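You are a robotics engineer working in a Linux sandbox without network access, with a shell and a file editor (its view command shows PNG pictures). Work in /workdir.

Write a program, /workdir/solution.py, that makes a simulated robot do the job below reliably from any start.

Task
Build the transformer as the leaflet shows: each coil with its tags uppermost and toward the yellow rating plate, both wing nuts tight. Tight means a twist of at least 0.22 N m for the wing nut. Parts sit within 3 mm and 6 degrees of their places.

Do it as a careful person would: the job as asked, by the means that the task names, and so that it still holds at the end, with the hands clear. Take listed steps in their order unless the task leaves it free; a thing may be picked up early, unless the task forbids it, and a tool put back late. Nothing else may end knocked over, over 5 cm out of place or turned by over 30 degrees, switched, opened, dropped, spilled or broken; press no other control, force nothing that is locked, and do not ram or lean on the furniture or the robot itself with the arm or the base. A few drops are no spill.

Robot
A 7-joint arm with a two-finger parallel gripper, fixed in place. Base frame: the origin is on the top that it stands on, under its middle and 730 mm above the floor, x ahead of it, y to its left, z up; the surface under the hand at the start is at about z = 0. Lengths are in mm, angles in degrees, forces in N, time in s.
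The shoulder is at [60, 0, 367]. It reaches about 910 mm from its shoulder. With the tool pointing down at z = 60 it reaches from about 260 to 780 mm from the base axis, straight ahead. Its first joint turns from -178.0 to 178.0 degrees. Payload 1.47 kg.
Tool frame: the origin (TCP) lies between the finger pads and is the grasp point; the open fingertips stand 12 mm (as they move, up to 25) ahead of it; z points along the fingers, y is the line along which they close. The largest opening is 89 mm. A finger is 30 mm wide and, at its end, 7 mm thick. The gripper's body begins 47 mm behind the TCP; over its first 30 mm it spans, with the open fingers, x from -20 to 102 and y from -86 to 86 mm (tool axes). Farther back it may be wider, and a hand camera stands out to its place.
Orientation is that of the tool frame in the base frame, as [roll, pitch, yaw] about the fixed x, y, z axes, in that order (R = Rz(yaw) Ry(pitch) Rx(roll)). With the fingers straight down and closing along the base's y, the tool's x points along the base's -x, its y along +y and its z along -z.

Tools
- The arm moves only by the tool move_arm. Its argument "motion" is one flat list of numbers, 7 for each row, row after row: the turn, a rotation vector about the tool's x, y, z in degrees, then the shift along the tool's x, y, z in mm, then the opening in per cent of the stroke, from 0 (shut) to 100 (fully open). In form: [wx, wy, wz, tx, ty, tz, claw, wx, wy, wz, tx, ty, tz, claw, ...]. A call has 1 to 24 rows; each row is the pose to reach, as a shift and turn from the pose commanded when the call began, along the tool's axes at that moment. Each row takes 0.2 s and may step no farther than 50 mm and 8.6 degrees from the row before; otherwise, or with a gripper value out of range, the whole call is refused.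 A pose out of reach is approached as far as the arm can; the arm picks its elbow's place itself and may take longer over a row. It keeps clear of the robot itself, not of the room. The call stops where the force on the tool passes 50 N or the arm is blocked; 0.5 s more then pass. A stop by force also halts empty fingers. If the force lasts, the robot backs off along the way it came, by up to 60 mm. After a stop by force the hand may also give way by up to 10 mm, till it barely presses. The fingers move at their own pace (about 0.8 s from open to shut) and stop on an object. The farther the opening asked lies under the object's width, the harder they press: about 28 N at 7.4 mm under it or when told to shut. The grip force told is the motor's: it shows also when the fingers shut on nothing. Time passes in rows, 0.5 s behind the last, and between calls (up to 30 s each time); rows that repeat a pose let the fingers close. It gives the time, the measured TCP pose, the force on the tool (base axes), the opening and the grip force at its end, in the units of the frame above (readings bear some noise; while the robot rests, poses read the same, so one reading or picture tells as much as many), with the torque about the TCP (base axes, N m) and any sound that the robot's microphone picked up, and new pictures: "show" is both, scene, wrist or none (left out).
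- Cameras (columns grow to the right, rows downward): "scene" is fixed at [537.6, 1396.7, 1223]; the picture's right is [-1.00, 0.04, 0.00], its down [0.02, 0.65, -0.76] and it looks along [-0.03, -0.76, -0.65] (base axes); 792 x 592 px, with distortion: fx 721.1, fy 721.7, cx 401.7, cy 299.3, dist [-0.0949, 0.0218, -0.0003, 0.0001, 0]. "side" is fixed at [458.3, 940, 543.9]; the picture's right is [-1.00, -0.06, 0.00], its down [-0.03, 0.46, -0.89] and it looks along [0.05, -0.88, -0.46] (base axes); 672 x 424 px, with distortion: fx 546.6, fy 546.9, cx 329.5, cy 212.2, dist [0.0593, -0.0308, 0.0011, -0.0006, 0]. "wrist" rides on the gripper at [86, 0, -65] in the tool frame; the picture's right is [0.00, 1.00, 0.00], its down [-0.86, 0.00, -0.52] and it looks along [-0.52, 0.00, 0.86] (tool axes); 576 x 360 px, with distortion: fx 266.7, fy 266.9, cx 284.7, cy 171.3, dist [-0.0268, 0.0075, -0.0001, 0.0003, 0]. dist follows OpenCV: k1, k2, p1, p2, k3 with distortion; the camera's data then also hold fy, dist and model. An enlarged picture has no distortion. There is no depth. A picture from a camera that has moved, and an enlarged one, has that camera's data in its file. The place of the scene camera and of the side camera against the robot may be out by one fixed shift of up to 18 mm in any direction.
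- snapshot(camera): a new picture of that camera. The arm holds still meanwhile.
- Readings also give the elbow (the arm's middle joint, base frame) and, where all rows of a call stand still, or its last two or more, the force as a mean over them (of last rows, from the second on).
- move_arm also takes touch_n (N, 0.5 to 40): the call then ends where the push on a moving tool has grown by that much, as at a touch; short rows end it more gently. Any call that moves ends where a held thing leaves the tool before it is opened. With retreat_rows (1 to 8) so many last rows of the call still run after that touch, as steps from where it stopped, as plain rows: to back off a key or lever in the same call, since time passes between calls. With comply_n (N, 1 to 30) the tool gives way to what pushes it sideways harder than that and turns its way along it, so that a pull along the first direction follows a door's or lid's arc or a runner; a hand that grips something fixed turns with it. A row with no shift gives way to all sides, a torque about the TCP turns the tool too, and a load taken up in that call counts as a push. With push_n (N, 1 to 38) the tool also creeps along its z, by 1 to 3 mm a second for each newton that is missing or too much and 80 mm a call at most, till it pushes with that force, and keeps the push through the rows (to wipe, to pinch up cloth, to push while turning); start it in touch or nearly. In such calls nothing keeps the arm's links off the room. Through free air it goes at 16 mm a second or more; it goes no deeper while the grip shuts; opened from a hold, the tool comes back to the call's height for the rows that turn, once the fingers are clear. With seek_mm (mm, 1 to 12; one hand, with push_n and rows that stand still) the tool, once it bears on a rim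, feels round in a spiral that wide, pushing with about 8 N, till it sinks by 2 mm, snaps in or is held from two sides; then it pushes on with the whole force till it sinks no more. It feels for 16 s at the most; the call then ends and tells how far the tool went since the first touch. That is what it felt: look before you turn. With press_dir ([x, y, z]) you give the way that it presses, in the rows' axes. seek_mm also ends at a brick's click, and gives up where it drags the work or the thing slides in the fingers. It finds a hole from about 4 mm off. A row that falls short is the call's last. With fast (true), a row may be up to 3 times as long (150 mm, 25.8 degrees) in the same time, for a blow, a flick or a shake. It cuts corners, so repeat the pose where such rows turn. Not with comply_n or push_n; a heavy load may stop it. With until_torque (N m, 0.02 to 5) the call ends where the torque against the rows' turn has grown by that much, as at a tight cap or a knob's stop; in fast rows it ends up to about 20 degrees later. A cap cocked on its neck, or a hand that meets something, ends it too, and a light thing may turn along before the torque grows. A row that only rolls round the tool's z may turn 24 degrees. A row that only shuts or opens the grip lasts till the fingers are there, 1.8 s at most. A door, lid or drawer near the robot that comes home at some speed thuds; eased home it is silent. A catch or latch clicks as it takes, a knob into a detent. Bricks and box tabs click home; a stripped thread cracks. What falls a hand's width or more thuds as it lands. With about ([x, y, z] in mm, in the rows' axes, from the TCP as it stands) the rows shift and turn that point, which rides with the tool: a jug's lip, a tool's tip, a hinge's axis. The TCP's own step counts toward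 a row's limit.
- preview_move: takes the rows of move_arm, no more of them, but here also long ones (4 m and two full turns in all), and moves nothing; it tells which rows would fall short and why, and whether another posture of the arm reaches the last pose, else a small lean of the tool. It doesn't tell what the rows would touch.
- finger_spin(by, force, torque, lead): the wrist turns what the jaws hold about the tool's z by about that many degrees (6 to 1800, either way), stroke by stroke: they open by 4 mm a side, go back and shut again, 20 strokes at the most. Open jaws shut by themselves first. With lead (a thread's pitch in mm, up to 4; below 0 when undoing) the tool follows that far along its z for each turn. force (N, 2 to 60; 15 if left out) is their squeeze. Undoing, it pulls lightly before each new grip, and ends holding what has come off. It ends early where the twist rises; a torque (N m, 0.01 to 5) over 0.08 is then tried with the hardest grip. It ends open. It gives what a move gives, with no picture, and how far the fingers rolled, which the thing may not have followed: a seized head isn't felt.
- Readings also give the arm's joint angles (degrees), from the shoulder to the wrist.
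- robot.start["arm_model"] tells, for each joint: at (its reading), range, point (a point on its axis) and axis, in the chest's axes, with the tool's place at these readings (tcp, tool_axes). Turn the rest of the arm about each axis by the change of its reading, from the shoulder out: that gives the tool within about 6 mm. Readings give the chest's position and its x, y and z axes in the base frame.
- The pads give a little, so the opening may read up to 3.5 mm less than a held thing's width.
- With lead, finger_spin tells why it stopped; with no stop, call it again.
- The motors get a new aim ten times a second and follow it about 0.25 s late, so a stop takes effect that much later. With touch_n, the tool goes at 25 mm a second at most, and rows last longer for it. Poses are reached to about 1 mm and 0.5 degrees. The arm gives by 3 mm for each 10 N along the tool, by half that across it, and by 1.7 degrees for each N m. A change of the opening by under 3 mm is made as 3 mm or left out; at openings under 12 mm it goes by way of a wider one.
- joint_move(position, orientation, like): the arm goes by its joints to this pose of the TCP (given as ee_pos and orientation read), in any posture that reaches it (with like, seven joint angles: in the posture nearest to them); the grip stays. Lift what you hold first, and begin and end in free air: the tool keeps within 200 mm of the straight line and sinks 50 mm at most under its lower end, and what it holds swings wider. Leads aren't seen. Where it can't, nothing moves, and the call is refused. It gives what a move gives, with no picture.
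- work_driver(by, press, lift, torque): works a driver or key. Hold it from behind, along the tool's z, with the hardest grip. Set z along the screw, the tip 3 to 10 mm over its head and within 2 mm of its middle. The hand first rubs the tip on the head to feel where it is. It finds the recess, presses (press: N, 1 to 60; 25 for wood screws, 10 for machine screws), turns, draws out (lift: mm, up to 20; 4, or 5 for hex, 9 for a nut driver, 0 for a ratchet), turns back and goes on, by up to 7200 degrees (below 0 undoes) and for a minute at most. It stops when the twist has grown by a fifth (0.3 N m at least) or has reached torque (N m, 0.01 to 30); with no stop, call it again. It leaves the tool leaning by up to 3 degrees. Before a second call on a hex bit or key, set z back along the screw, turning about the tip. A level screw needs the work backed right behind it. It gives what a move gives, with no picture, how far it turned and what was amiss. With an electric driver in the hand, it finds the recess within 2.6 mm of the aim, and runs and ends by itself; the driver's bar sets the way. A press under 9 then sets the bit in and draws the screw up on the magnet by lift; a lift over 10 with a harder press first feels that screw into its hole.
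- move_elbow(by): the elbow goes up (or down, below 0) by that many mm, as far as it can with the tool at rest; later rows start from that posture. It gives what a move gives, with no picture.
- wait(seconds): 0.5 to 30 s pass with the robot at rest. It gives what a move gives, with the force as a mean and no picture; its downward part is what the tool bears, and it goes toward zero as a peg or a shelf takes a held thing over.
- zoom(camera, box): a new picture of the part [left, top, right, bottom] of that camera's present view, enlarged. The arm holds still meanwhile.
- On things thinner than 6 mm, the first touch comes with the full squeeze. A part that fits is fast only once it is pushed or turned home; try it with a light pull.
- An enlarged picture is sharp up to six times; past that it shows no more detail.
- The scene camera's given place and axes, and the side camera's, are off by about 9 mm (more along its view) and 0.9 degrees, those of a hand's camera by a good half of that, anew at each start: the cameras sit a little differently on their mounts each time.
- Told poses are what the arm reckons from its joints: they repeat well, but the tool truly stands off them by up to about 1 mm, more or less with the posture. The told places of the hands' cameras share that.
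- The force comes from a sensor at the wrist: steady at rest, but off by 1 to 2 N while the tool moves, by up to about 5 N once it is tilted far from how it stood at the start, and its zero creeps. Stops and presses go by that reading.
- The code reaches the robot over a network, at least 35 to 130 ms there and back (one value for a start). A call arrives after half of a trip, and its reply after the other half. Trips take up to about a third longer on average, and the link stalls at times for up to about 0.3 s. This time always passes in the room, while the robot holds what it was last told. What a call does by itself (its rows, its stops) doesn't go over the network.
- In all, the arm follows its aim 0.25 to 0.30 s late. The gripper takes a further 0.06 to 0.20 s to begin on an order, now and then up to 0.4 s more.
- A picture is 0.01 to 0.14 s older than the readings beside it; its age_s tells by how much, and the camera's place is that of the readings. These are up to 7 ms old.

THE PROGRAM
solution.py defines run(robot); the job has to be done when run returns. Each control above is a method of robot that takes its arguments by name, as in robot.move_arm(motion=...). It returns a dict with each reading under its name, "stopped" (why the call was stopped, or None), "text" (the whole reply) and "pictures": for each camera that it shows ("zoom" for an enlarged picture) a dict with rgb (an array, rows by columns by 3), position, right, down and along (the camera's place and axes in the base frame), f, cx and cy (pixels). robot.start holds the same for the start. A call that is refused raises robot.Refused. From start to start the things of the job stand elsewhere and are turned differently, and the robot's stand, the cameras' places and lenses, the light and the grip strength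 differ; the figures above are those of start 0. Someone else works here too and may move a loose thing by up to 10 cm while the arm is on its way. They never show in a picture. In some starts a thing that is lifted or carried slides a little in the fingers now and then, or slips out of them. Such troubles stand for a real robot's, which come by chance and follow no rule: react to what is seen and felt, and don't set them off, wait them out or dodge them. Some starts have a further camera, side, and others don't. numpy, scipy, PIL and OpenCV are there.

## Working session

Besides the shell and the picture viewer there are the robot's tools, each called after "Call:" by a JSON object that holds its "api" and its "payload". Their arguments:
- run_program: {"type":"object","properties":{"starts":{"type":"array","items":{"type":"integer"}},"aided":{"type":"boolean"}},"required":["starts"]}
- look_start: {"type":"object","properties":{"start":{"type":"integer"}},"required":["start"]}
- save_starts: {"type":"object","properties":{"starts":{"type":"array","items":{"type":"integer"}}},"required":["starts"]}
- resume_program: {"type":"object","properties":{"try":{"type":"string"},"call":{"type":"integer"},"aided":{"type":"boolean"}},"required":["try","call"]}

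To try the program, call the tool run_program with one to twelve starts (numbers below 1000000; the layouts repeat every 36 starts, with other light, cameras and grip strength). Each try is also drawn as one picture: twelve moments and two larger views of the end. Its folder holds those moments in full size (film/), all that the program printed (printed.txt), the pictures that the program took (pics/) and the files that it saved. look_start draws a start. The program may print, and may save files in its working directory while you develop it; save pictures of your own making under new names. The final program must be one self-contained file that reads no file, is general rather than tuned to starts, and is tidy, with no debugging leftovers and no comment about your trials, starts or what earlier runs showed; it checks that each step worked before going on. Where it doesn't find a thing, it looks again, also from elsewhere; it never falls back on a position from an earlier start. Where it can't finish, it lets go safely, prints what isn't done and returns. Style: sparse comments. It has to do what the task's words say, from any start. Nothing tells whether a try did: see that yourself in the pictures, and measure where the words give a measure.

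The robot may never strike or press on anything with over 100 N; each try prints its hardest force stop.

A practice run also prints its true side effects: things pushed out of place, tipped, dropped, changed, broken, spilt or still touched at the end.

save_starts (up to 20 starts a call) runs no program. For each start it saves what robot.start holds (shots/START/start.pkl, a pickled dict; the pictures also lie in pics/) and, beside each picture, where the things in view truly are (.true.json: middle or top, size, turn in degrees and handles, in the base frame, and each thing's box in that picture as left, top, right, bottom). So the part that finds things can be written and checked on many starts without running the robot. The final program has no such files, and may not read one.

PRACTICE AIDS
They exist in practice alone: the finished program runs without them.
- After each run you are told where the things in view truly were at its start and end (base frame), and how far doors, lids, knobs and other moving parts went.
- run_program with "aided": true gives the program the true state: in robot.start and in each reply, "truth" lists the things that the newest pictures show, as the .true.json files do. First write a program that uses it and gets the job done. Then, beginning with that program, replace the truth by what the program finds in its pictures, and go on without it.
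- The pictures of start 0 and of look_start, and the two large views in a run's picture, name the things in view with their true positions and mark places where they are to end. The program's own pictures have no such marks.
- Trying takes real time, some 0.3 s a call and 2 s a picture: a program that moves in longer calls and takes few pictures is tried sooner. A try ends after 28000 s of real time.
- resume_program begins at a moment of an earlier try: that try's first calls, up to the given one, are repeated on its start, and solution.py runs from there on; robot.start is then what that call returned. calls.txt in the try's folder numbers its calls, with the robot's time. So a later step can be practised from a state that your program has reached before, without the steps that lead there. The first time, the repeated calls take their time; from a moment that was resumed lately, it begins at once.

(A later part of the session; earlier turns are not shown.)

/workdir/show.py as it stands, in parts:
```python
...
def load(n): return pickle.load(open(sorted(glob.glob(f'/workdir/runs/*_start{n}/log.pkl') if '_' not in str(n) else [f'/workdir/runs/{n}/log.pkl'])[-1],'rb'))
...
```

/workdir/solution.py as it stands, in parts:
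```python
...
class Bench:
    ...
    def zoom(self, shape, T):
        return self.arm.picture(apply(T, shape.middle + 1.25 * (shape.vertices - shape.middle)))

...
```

Call:
{"api": "run_program", "payload": {"starts": [180,185,190,193,197,202,208,215]}}

```text
start 180: the program ran to its end; ended at 909 s after 559 calls; force stops 0; side effects: none; picture: runs/036_start180/film.png
truly, at the start (base frame, mm): fibre collar middle [534.0, 195.0, 19.0], turned -135.0 degrees; fibre collar middle [590.0, 251.0, 19.0], turned -135.0 degrees; yellow coil middle [685.0, 393.0, 19.0], turned -172.0 degrees; green coil middle [617.0, 178.0, 21.0], turned -144.0 degrees; fibre collar middle [277.0, -23.0, 19.0], turned -133.0 degrees; fibre collar middle [222.0, -81.0, 19.0], turned -133.0 degrees; yellow coil middle [377.0, -113.0, 24.0], turned -167.0 degrees; green coil middle [295.0, -150.0, 21.0], turned -133.0 degrees; laminated yoke middle [735.0, 151.0, 16.0], turned 48.0 degrees; clamp strap middle [222.0, -205.0, 20.0], turned -43.0 degrees; wing nut middle [787.0, 295.0, 8.0], turned 141.0 degrees; wing nut middle [193.0, -265.0, 11.0], turned -160.0 degrees; transformer leaflet middle [565.0, -187.0, 133.0], turned -132.0 degrees; transformer core middle [445.0, 50.0, 70.0], turned -135.0 degrees; yoke board middle [252.0, -116.0, 10.0], turned -133.0 degrees
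truly, at the end (base frame, mm): fibre collar middle [420.0, 24.0, 39.0], turned -135.0 degrees; fibre collar middle [471.0, 75.0, 39.0], turned -45.0 degrees; yellow coil middle [416.0, 28.0, 57.0], turned -135.0 degrees; green coil middle [467.0, 79.0, 90.0], turned -137.0 degrees; fibre collar middle [471.0, 76.0, 75.0], turned 135.0 degrees; fibre collar middle [420.0, 24.0, 75.0], turned -135.0 degrees; yellow coil middle [467.0, 80.0, 57.0], turned -135.0 degrees; green coil middle [416.0, 28.0, 90.0], turned -135.0 degrees; laminated yoke middle [446.0, 50.0, 117.0], turned -135.0 degrees; clamp strap middle [446.0, 50.0, 131.0], turned 45.0 degrees; wing nut middle [420.0, 24.0, 144.0], turned -82.0 degrees; wing nut middle [471.0, 75.0, 144.0], turned -83.0 degrees; transformer core middle [445.0, 50.0, 70.0], turned -135.0 degrees; transformer leaflet middle [565.0, -187.0, 133.0], turned -132.0 degrees; yoke board middle [252.0, -116.0, 10.0], turned -133.0 degrees; coil board middle [626.0, 223.0, 10.0], turned -135.0 degrees
Trying the green coil again: the part has moved.
Trying the green coil again: the part is not where it was.

start 185: the program ran to its end; ended at 1057 s after 752 calls; force stops 0; side effects: none; picture: runs/036_start185/film.png
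truly, at the start (base frame, mm): fibre collar middle [392.0, 53.0, 19.0], turned -135.0 degrees; fibre collar middle [449.0, 110.0, 19.0], turned -135.0 degrees; yellow coil middle [360.0, 130.0, 22.0], turned 55.0 degrees; green coil middle [547.0, 136.0, 21.0], turned 33.0 degrees; fibre collar middle [152.0, -186.0, 19.0], turned -131.0 degrees; fibre collar middle [100.0, -246.0, 19.0], turned -131.0 degrees; yellow coil middle [227.0, -252.0, 24.0], turned -131.0 degrees; green coil middle [210.0, -356.0, 21.0], turned 89.0 degrees; laminated yoke middle [597.0, 212.0, 17.0], turned 0.0 degrees; clamp strap middle [104.0, -370.0, 20.0], turned -41.0 degrees; wing nut middle [541.0, 23.0, 16.0], turned 114.0 degrees; wing nut middle [105.0, -437.0, 8.0], turned 112.0 degrees; transformer core middle [304.0, -92.0, 70.0], turned -135.0 degrees; transformer leaflet middle [547.0, -235.0, 133.0], turned -129.0 degrees; yoke board middle [130.0, -280.0, 10.0], turned -131.0 degrees
truly, at the end (base frame, mm): fibre collar middle [330.0, -67.0, 75.0], turned 135.0 degrees; fibre collar middle [278.0, -118.0, 39.0], turned -135.0 degrees; yellow coil middle [275.0, -114.0, 57.0], turned -135.0 degrees; green coil middle [275.0, -113.0, 90.0], turned -135.0 degrees; fibre collar middle [278.0, -117.0, 75.0], turned 135.0 degrees; fibre collar middle [330.0, -66.0, 39.0], turned -45.0 degrees; yellow coil middle [326.0, -63.0, 57.0], turned -135.0 degrees; green coil middle [326.0, -63.0, 90.0], turned -135.0 degrees; laminated yoke middle [304.0, -92.0, 117.0], turned 45.0 degrees; clamp strap middle [304.0, -91.0, 131.0], turned -135.0 degrees; wing nut middle [329.0, -66.0, 144.0], turned 67.0 degrees; wing nut middle [278.0, -117.0, 144.0], turned -120.0 degrees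; transformer core middle [304.0, -92.0, 70.0], turned -135.0 degrees; yoke board middle [130.0, -280.0, 10.0], turned -131.0 degrees; transformer leaflet middle [547.0, -235.0, 133.0], turned -129.0 degrees; coil board middle [484.0, 81.0, 10.0], turned -135.0 degrees
Trying the collar again: something is in the way of the fingers.

start 190: the program ran to its end; ended at 870 s after 524 calls; force stops 0; side effects: none; picture: runs/036_start190/film.png
truly, at the start (base frame, mm): fibre collar middle [498.0, 159.0, 19.0], turned -135.0 degrees; fibre collar middle [555.0, 216.0, 19.0], turned -135.0 degrees; yellow coil middle [569.0, 89.0, 24.0], turned -135.0 degrees; green coil middle [702.0, 321.0, 12.0], turned -9.0 degrees; fibre collar middle [265.0, -74.0, 19.0], turned -135.0 degrees; fibre collar middle [209.0, -131.0, 19.0], turned -135.0 degrees; yellow coil middle [185.0, -329.0, 21.0], turned -169.0 degrees; green coil middle [315.0, -258.0, 18.0], turned 36.0 degrees; laminated yoke middle [755.0, 168.0, 18.0], turned -174.0 degrees; clamp strap middle [205.0, -255.0, 20.0], turned -45.0 degrees; wing nut middle [630.0, 173.0, 17.0], turned 89.0 degrees; wing nut middle [117.0, -283.0, 8.0], turned 91.0 degrees; transformer core middle [410.0, 14.0, 70.0], turned -135.0 degrees; transformer leaflet middle [635.0, -158.0, 133.0], turned -137.0 degrees; coil board middle [590.0, 187.0, 10.0], turned -135.0 degrees; yoke board middle [237.0, -166.0, 10.0], turned -135.0 degrees
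truly, at the end (base frame, mm): fibre collar middle [385.0, -11.0, 39.0], turned -134.0 degrees; fibre collar middle [435.0, 40.0, 39.0], turned -45.0 degrees; yellow coil middle [431.0, 44.0, 57.0], turned -135.0 degrees; green coil middle [380.0, -7.0, 90.0], turned -135.0 degrees; fibre collar middle [384.0, -11.0, 75.0], turned -45.0 degrees; fibre collar middle [435.0, 40.0, 75.0], turned -45.0 degrees; yellow coil middle [381.0, -7.0, 57.0], turned -135.0 degrees; green coil middle [431.0, 44.0, 90.0], turned -134.0 degrees; laminated yoke middle [410.0, 15.0, 117.0], turned 45.0 degrees; clamp strap middle [410.0, 15.0, 131.0], turned 45.0 degrees; wing nut middle [435.0, 40.0, 144.0], turned -79.0 degrees; wing nut middle [384.0, -11.0, 144.0], turned 62.0 degrees; transformer core middle [410.0, 15.0, 70.0], turned -135.0 degrees; yoke board middle [237.0, -166.0, 10.0], turned -135.0 degrees; transformer leaflet middle [635.0, -158.0, 133.0], turned -137.0 degrees; coil board middle [590.0, 188.0, 10.0], turned -135.0 degrees
Trying the wing nut again: the part is not seen on its seat.

start 193: the program ran to its end; ended at 940 s after 594 calls; force stops 0; side effects: none; picture: runs/036_start193/film.png
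truly, at the start (base frame, mm): fibre collar middle [534.0, 195.0, 19.0], turned -135.0 degrees; fibre collar middle [590.0, 251.0, 19.0], turned -135.0 degrees; yellow coil middle [591.0, 150.0, 24.0], turned -133.0 degrees; green coil middle [733.0, 157.0, 19.0], turned 179.0 degrees; fibre collar middle [268.0, -75.0, 19.0], turned -132.0 degrees; fibre collar middle [215.0, -135.0, 19.0], turned -132.0 degrees; yellow coil middle [318.0, -118.0, 24.0], turned 142.0 degrees; green coil middle [289.0, -201.0, 21.0], turned -132.0 degrees; laminated yoke middle [818.0, 258.0, 12.0], turned 126.0 degrees; clamp strap middle [218.0, -259.0, 20.0], turned -42.0 degrees; wing nut middle [671.0, 274.0, 17.0], turned -10.0 degrees; wing nut middle [386.0, -183.0, 8.0], turned -102.0 degrees; transformer leaflet middle [645.0, -142.0, 133.0], turned -134.0 degrees; transformer core middle [445.0, 50.0, 70.0], turned -135.0 degrees; yoke board middle [245.0, -169.0, 10.0], turned -132.0 degrees
truly, at the end (base frame, mm): fibre collar middle [420.0, 25.0, 39.0], turned 135.0 degrees; fibre collar middle [471.0, 75.0, 39.0], turned -45.0 degrees; yellow coil middle [467.0, 79.0, 57.0], turned -135.0 degrees; green coil middle [416.0, 28.0, 90.0], turned -135.0 degrees; fibre collar middle [420.0, 24.0, 75.0], turned -45.0 degrees; fibre collar middle [471.0, 75.0, 75.0], turned -44.0 degrees; yellow coil middle [416.0, 28.0, 57.0], turned -135.0 degrees; green coil middle [467.0, 79.0, 90.0], turned -135.0 degrees; laminated yoke middle [445.0, 50.0, 117.0], turned -135.0 degrees; clamp strap middle [445.0, 50.0, 131.0], turned 45.0 degrees; wing nut middle [471.0, 75.0, 144.0], turned 99.0 degrees; wing nut middle [420.0, 24.0, 144.0], turned 94.0 degrees; transformer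 core middle [445.0, 50.0, 70.0], turned -135.0 degrees; transformer leaflet middle [645.0, -142.0, 133.0], turned -134.0 degrees; yoke board middle [245.0, -169.0, 10.0], turned -132.0 degrees; coil board middle [625.0, 222.0, 10.0], turned -135.0 degrees
Trying the green coil again: the part slipped out.

start 197: the program ran to its end; ended at 994 s after 625 calls; force stops 0; side effects: none; picture: runs/036_start197/film.png
truly, at the start (base frame, mm): fibre collar middle [240.0, 415.0, 19.0], turned -90.0 degrees; fibre collar middle [240.0, 495.0, 19.0], turned -90.0 degrees; yellow coil middle [279.0, 587.0, 24.0], turned 88.0 degrees; green coil middle [182.0, 628.0, 20.0], turned 73.0 degrees; fibre collar middle [214.0, 86.0, 19.0], turned -89.0 degrees; fibre collar middle [216.0, 6.0, 19.0], turned -89.0 degrees; yellow coil middle [343.0, 83.0, 24.0], turned -54.0 degrees; green coil middle [374.0, -9.0, 21.0], turned 84.0 degrees; laminated yoke middle [296.0, 680.0, 12.0], turned 35.0 degrees; clamp strap middle [303.0, -82.0, 20.0], turned 1.0 degrees; wing nut middle [163.0, 526.0, 7.0], turned -96.0 degrees; wing nut middle [297.0, -142.0, 7.0], turned 16.0 degrees; transformer leaflet middle [540.0, 343.0, 133.0], turned -95.0 degrees; transformer core middle [280.0, 250.0, 70.0], turned -90.0 degrees; yoke board middle [261.0, 2.0, 10.0], turned -89.0 degrees
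truly, at the end (base frame, mm): fibre collar middle [280.0, 286.0, 39.0], turned 0.0 degrees; fibre collar middle [280.0, 214.0, 39.0], turned -90.0 degrees; yellow coil middle [274.0, 214.0, 57.0], turned -90.0 degrees; green coil middle [274.0, 286.0, 90.0], turned -90.0 degrees; fibre collar middle [280.0, 286.0, 75.0], turned -1.0 degrees; fibre collar middle [279.0, 214.0, 75.0], turned 0.0 degrees; yellow coil middle [274.0, 286.0, 57.0], turned -91.0 degrees; green coil middle [274.0, 214.0, 90.0], turned -90.0 degrees; laminated yoke middle [280.0, 250.0, 117.0], turned 90.0 degrees; clamp strap middle [280.0, 250.0, 131.0], turned 90.0 degrees; wing nut middle [280.0, 286.0, 144.0], turned 148.0 degrees; wing nut middle [280.0, 214.0, 144.0], turned -68.0 degrees; transformer core middle [280.0, 250.0, 70.0], turned -90.0 degrees; yoke board middle [261.0, 2.0, 10.0], turned -89.0 degrees; transformer leaflet middle [540.0, 343.0, 133.0], turned -95.0 degrees; coil board middle [285.0, 500.0, 10.0], turned -90.0 degrees
Trying the collar again: no way to the part.
Trying the green coil again: the part slipped out.

start 202: the program ran to its end; ended at 888 s after 535 calls; force stops 0; side effects: none; picture: runs/036_start202/film.png
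truly, at the start (base frame, mm): fibre collar middle [534.0, 195.0, 19.0], turned -135.0 degrees; fibre collar middle [590.0, 251.0, 19.0], turned -135.0 degrees; yellow coil middle [766.0, 176.0, 20.0], turned 105.0 degrees; green coil middle [781.0, 321.0, 12.0], turned 139.0 degrees; fibre collar middle [301.0, -39.0, 19.0], turned -135.0 degrees; fibre collar middle [244.0, -95.0, 19.0], turned -135.0 degrees; yellow coil middle [371.0, -109.0, 24.0], turned -135.0 degrees; green coil middle [314.0, -166.0, 21.0], turned -135.0 degrees; laminated yoke middle [668.0, 429.0, 12.0], turned -45.0 degrees; clamp strap middle [240.0, -219.0, 20.0], turned -45.0 degrees; wing nut middle [554.0, 329.0, 8.0], turned 61.0 degrees; wing nut middle [196.0, -292.0, 8.0], turned -105.0 degrees; transformer leaflet middle [615.0, -189.0, 133.0], turned -137.0 degrees; yoke board middle [272.0, -131.0, 10.0], turned -135.0 degrees; transformer core middle [445.0, 50.0, 70.0], turned -135.0 degrees
truly, at the end (base frame, mm): fibre collar middle [471.0, 76.0, 39.0], turned -46.0 degrees; fibre collar middle [420.0, 24.0, 39.0], turned -134.0 degrees; yellow coil middle [416.0, 28.0, 57.0], turned -134.0 degrees; green coil middle [416.0, 28.0, 90.0], turned -135.0 degrees; fibre collar middle [471.0, 76.0, 75.0], turned -45.0 degrees; fibre collar middle [420.0, 24.0, 75.0], turned -134.0 degrees; yellow coil middle [467.0, 79.0, 57.0], turned -134.0 degrees; green coil middle [467.0, 79.0, 90.0], turned -135.0 degrees; laminated yoke middle [446.0, 50.0, 117.0], turned 45.0 degrees; clamp strap middle [446.0, 50.0, 131.0], turned 45.0 degrees; wing nut middle [420.0, 24.0, 144.0], turned -88.0 degrees; wing nut middle [471.0, 75.0, 144.0], turned 95.0 degrees; transformer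 core middle [445.0, 50.0, 70.0], turned -135.0 degrees; yoke board middle [272.0, -131.0, 10.0], turned -135.0 degrees; transformer leaflet middle [615.0, -189.0, 133.0], turned -137.0 degrees; coil board middle [626.0, 223.0, 10.0], turned -135.0 degrees

start 208: the program ran to its end; ended at 888 s after 563 calls; force stops 0; side effects: none; picture: runs/036_start208/film.png
truly, at the start (base frame, mm): fibre collar middle [240.0, 15.0, 19.0], turned -90.0 degrees; fibre collar middle [240.0, 95.0, 19.0], turned -90.0 degrees; yellow coil middle [340.0, 15.0, 24.0], turned -90.0 degrees; green coil middle [265.0, 240.0, 19.0], turned 34.0 degrees; fibre collar middle [240.0, -315.0, 19.0], turned -90.0 degrees; fibre collar middle [240.0, -395.0, 19.0], turned -90.0 degrees; yellow coil middle [339.0, -315.0, 24.0], turned -90.0 degrees; green coil middle [339.0, -395.0, 21.0], turned -90.0 degrees; laminated yoke middle [378.0, 273.0, 17.0], turned 100.0 degrees; clamp strap middle [325.0, -485.0, 20.0], turned 0.0 degrees; wing nut middle [171.0, 154.0, 10.0], turned 98.0 degrees; wing nut middle [296.0, -572.0, 8.0], turned -81.0 degrees; transformer leaflet middle [546.0, -233.0, 133.0], turned -89.0 degrees; transformer core middle [280.0, -150.0, 70.0], turned -90.0 degrees; yoke board middle [285.0, -400.0, 10.0], turned -90.0 degrees; coil board middle [285.0, 100.0, 10.0], turned -90.0 degrees
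truly, at the end (base frame, mm): fibre collar middle [280.0, -114.0, 75.0], turned -91.0 degrees; fibre collar middle [279.0, -186.0, 75.0], turned 180.0 degrees; yellow coil middle [274.0, -114.0, 57.0], turned -92.0 degrees; green coil middle [274.0, -186.0, 90.0], turned -90.0 degrees; fibre collar middle [280.0, -186.0, 39.0], turned -90.0 degrees; fibre collar middle [280.0, -114.0, 39.0], turned -180.0 degrees; yellow coil middle [274.0, -186.0, 57.0], turned -91.0 degrees; green coil middle [274.0, -114.0, 90.0], turned -90.0 degrees; laminated yoke middle [280.0, -151.0, 117.0], turned 89.0 degrees; clamp strap middle [280.0, -151.0, 131.0], turned -91.0 degrees; wing nut middle [279.0, -186.0, 144.0], turned -133.0 degrees; wing nut middle [280.0, -114.0, 144.0], turned -158.0 degrees; transformer core middle [280.0, -150.0, 70.0], turned -90.0 degrees; transformer leaflet middle [546.0, -233.0, 133.0], turned -89.0 degrees; yoke board middle [285.0, -400.0, 10.0], turned -90.0 degrees; coil board middle [285.0, 100.0, 10.0], turned -90.0 degrees
Trying the green coil again: the part is not where it was.

start 215: the program ran to its end; ended at 1039 s after 649 calls; force stops 0; side effects: none; picture: runs/036_start215/film.png
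truly, at the start (base frame, mm): fibre collar middle [515.0, -240.0, 19.0], turned 180.0 degrees; fibre collar middle [595.0, -240.0, 19.0], turned 180.0 degrees; yellow coil middle [515.0, -340.0, 24.0], turned 180.0 degrees; green coil middle [751.0, -194.0, 18.0], turned -109.0 degrees; fibre collar middle [183.0, -233.0, 19.0], turned 177.0 degrees; fibre collar middle [103.0, -229.0, 19.0], turned 177.0 degrees; yellow coil middle [174.0, -381.0, 24.0], turned 31.0 degrees; green coil middle [97.0, -328.0, 21.0], turned 177.0 degrees; laminated yoke middle [760.0, -376.0, 18.0], turned 168.0 degrees; clamp strap middle [8.0, -308.0, 20.0], turned -93.0 degrees; wing nut middle [746.0, -302.0, 8.0], turned 147.0 degrees; wing nut middle [-46.0, -386.0, 7.0], turned 63.0 degrees; transformer core middle [350.0, -280.0, 70.0], turned 180.0 degrees; coil board middle [600.0, -285.0, 10.0], turned 180.0 degrees
truly, at the end (base frame, mm): fibre collar middle [314.0, -280.0, 39.0], turned -179.0 degrees; fibre collar middle [386.0, -279.0, 39.0], turned -90.0 degrees; yellow coil middle [386.0, -274.0, 57.0], turned 179.0 degrees; green coil middle [313.0, -274.0, 90.0], turned 180.0 degrees; fibre collar middle [386.0, -280.0, 75.0], turned -89.0 degrees; fibre collar middle [314.0, -279.0, 75.0], turned 180.0 degrees; yellow coil middle [314.0, -274.0, 57.0], turned 180.0 degrees; green coil middle [386.0, -274.0, 90.0], turned -180.0 degrees; laminated yoke middle [350.0, -280.0, 117.0], turned 0.0 degrees; clamp strap middle [350.0, -279.0, 131.0], turned -180.0 degrees; wing nut middle [314.0, -280.0, 144.0], turned -161.0 degrees; wing nut middle [386.0, -280.0, 144.0], turned -134.0 degrees; transformer core middle [350.0, -280.0, 70.0], turned -180.0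 degrees; transformer leaflet middle [411.0, -539.0, 133.0], turned 180.0 degrees; yoke board middle [96.0, -273.0, 10.0], turned 177.0 degrees; coil board middle [600.0, -285.0, 10.0], turned 180.0 degrees
Trying the wing nut again: the part has moved.
Trying the wing nut again: the part is not where it was.
```

```bash
cd /workdir; md5sum solution.py runs/03[56]_*/solution.py | awk '{print $1}' | sort | uniq -c; cat runs/03[56]_*/printed.txt | sort | uniq -c | sort -rn; grep -c 'Not finished' runs/03[56]_*/printed.txt | grep -v ':0'; grep -n 'open(\|print(\|truth\|pickle' solution.py; python - <<'EOF'
import cv2,glob,numpy as np
ims=[]
for s in (185,197,208,215):
    f=sorted(glob.glob(f'/workdir/runs/036_start{s}/pics/*zoom.png'))[-2]
    im=cv2.resize(cv2.imread(f),(576,360)); cv2.putText(im,str(s),(5,22),0,0.7,(0,255,255),2); ims.append(im)
cv2.imwrite('/workdir/v/ends036.png',np.vstack([np.hstack(ims[:2]),np.hstack(ims[2:])]))
EOF
```

```text
     17 56a10c4fd6cdcd9752e3a899f0eed269
      3 Trying the green coil again: the part slipped out.
      3 Trying the green coil again: the part is not where it was.
      2 Trying the wing nut again: the part is not where it was.
      2 Trying the wing nut again: the part is not seen on its seat.
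      2 Trying the collar again: something is in the way of the fingers.
      1 Trying the wing nut again: the part slipped out.
      1 Trying the wing nut again: the part has moved.
      1 Trying the green coil again: the part has moved.
      1 Trying the collar again: the part is not seen on its seat.
      1 Trying the collar again: no way to the part.
2262:                print(f'Trying the {seat.kind.name} again: {trouble}.')
2301:        print(f'Not finished: {reason}.', f'Not put on: {", ".join(left)}.' if left else '')
```

View /workdir/v/ends036.png

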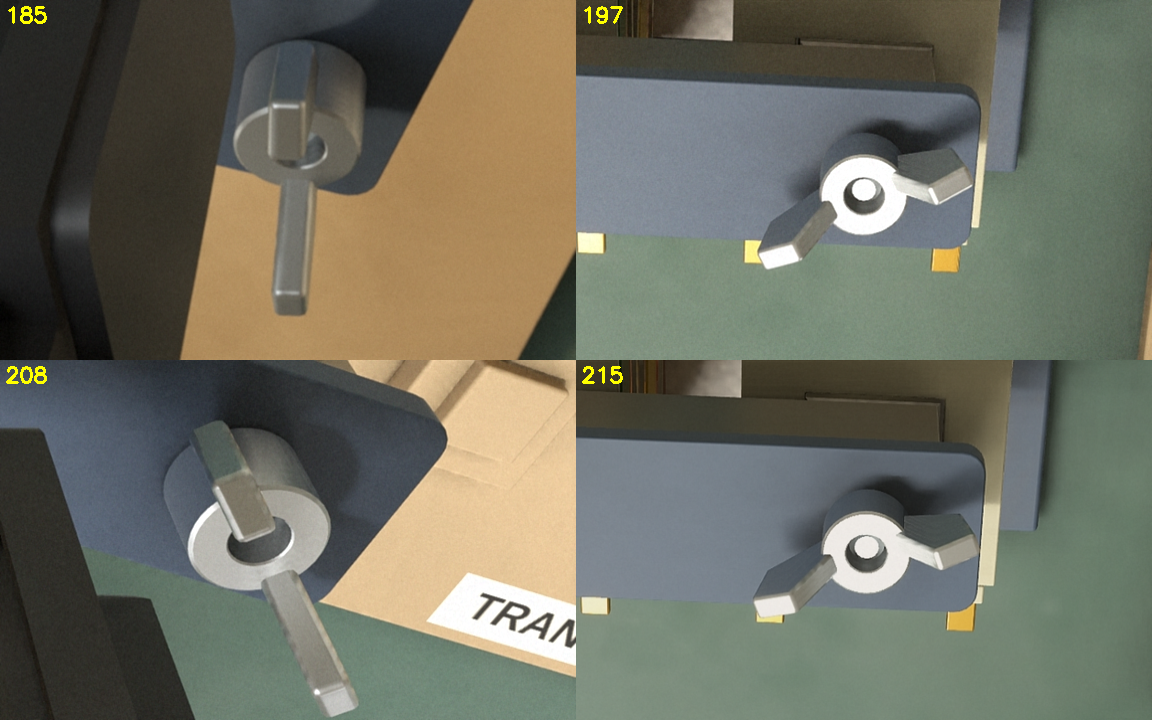

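```bash
cd /workdir && python - <<'EOF'
import cv2,glob,numpy as np,json
ims=[]
for s,c in ((180,(445,50)),(185,(304,-92)),(193,(445,50)),(202,(445,50))):
    d=f'/workdir/runs/036_start{s}/'
    im=cv2.imread(sorted(glob.glob(d+'film/*.png'))[-1]); j=json.load(open(d+'pics/000_scene.json'))
    v=np.array([*c,75])-j['position']; k=im.shape[1]/cv2.imread(d+'pics/000_scene.png').shape[1]
    x,y=[k*(j[a]+j['f']*v@j[b]/(v@j['along'])) for a,b in (('cx','right'),('cy','down'))]
    r=int(60*k); im=cv2.resize(im[int(y)-r:int(y)+r,int(x)-r:int(x)+r],(400,400),interpolation=cv2.INTER_CUBIC)
    cv2.putText(im,str(s),(5,22),0,0.7,(0,255,255),2); ims.append(im)
cv2.imwrite('/workdir/v/ends036b.png',np.hstack(ims))
EOF
```

```text
(no output)
```

View /workdir/v/ends036b.png

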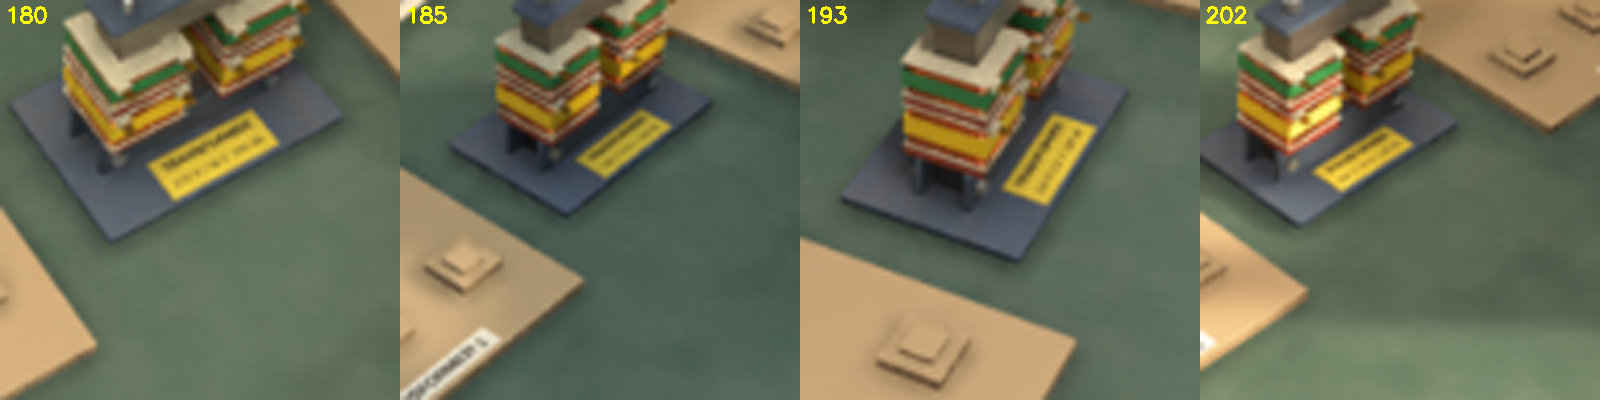

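```bash
cd /workdir && md5sum solution.py final_v3.txt && python3 -c "import ast;ast.parse(open('solution.py').read());print('parses')" && wc -l solution.py && grep -nE "open\(|np\.load|pickle|imread|imwrite|truth" solution.py | head
```

```text
56a10c4fd6cdcd9752e3a899f0eed269  solution.py
56a10c4fd6cdcd9752e3a899f0eed269  final_v3.txt
parses
2302 solution.py
```

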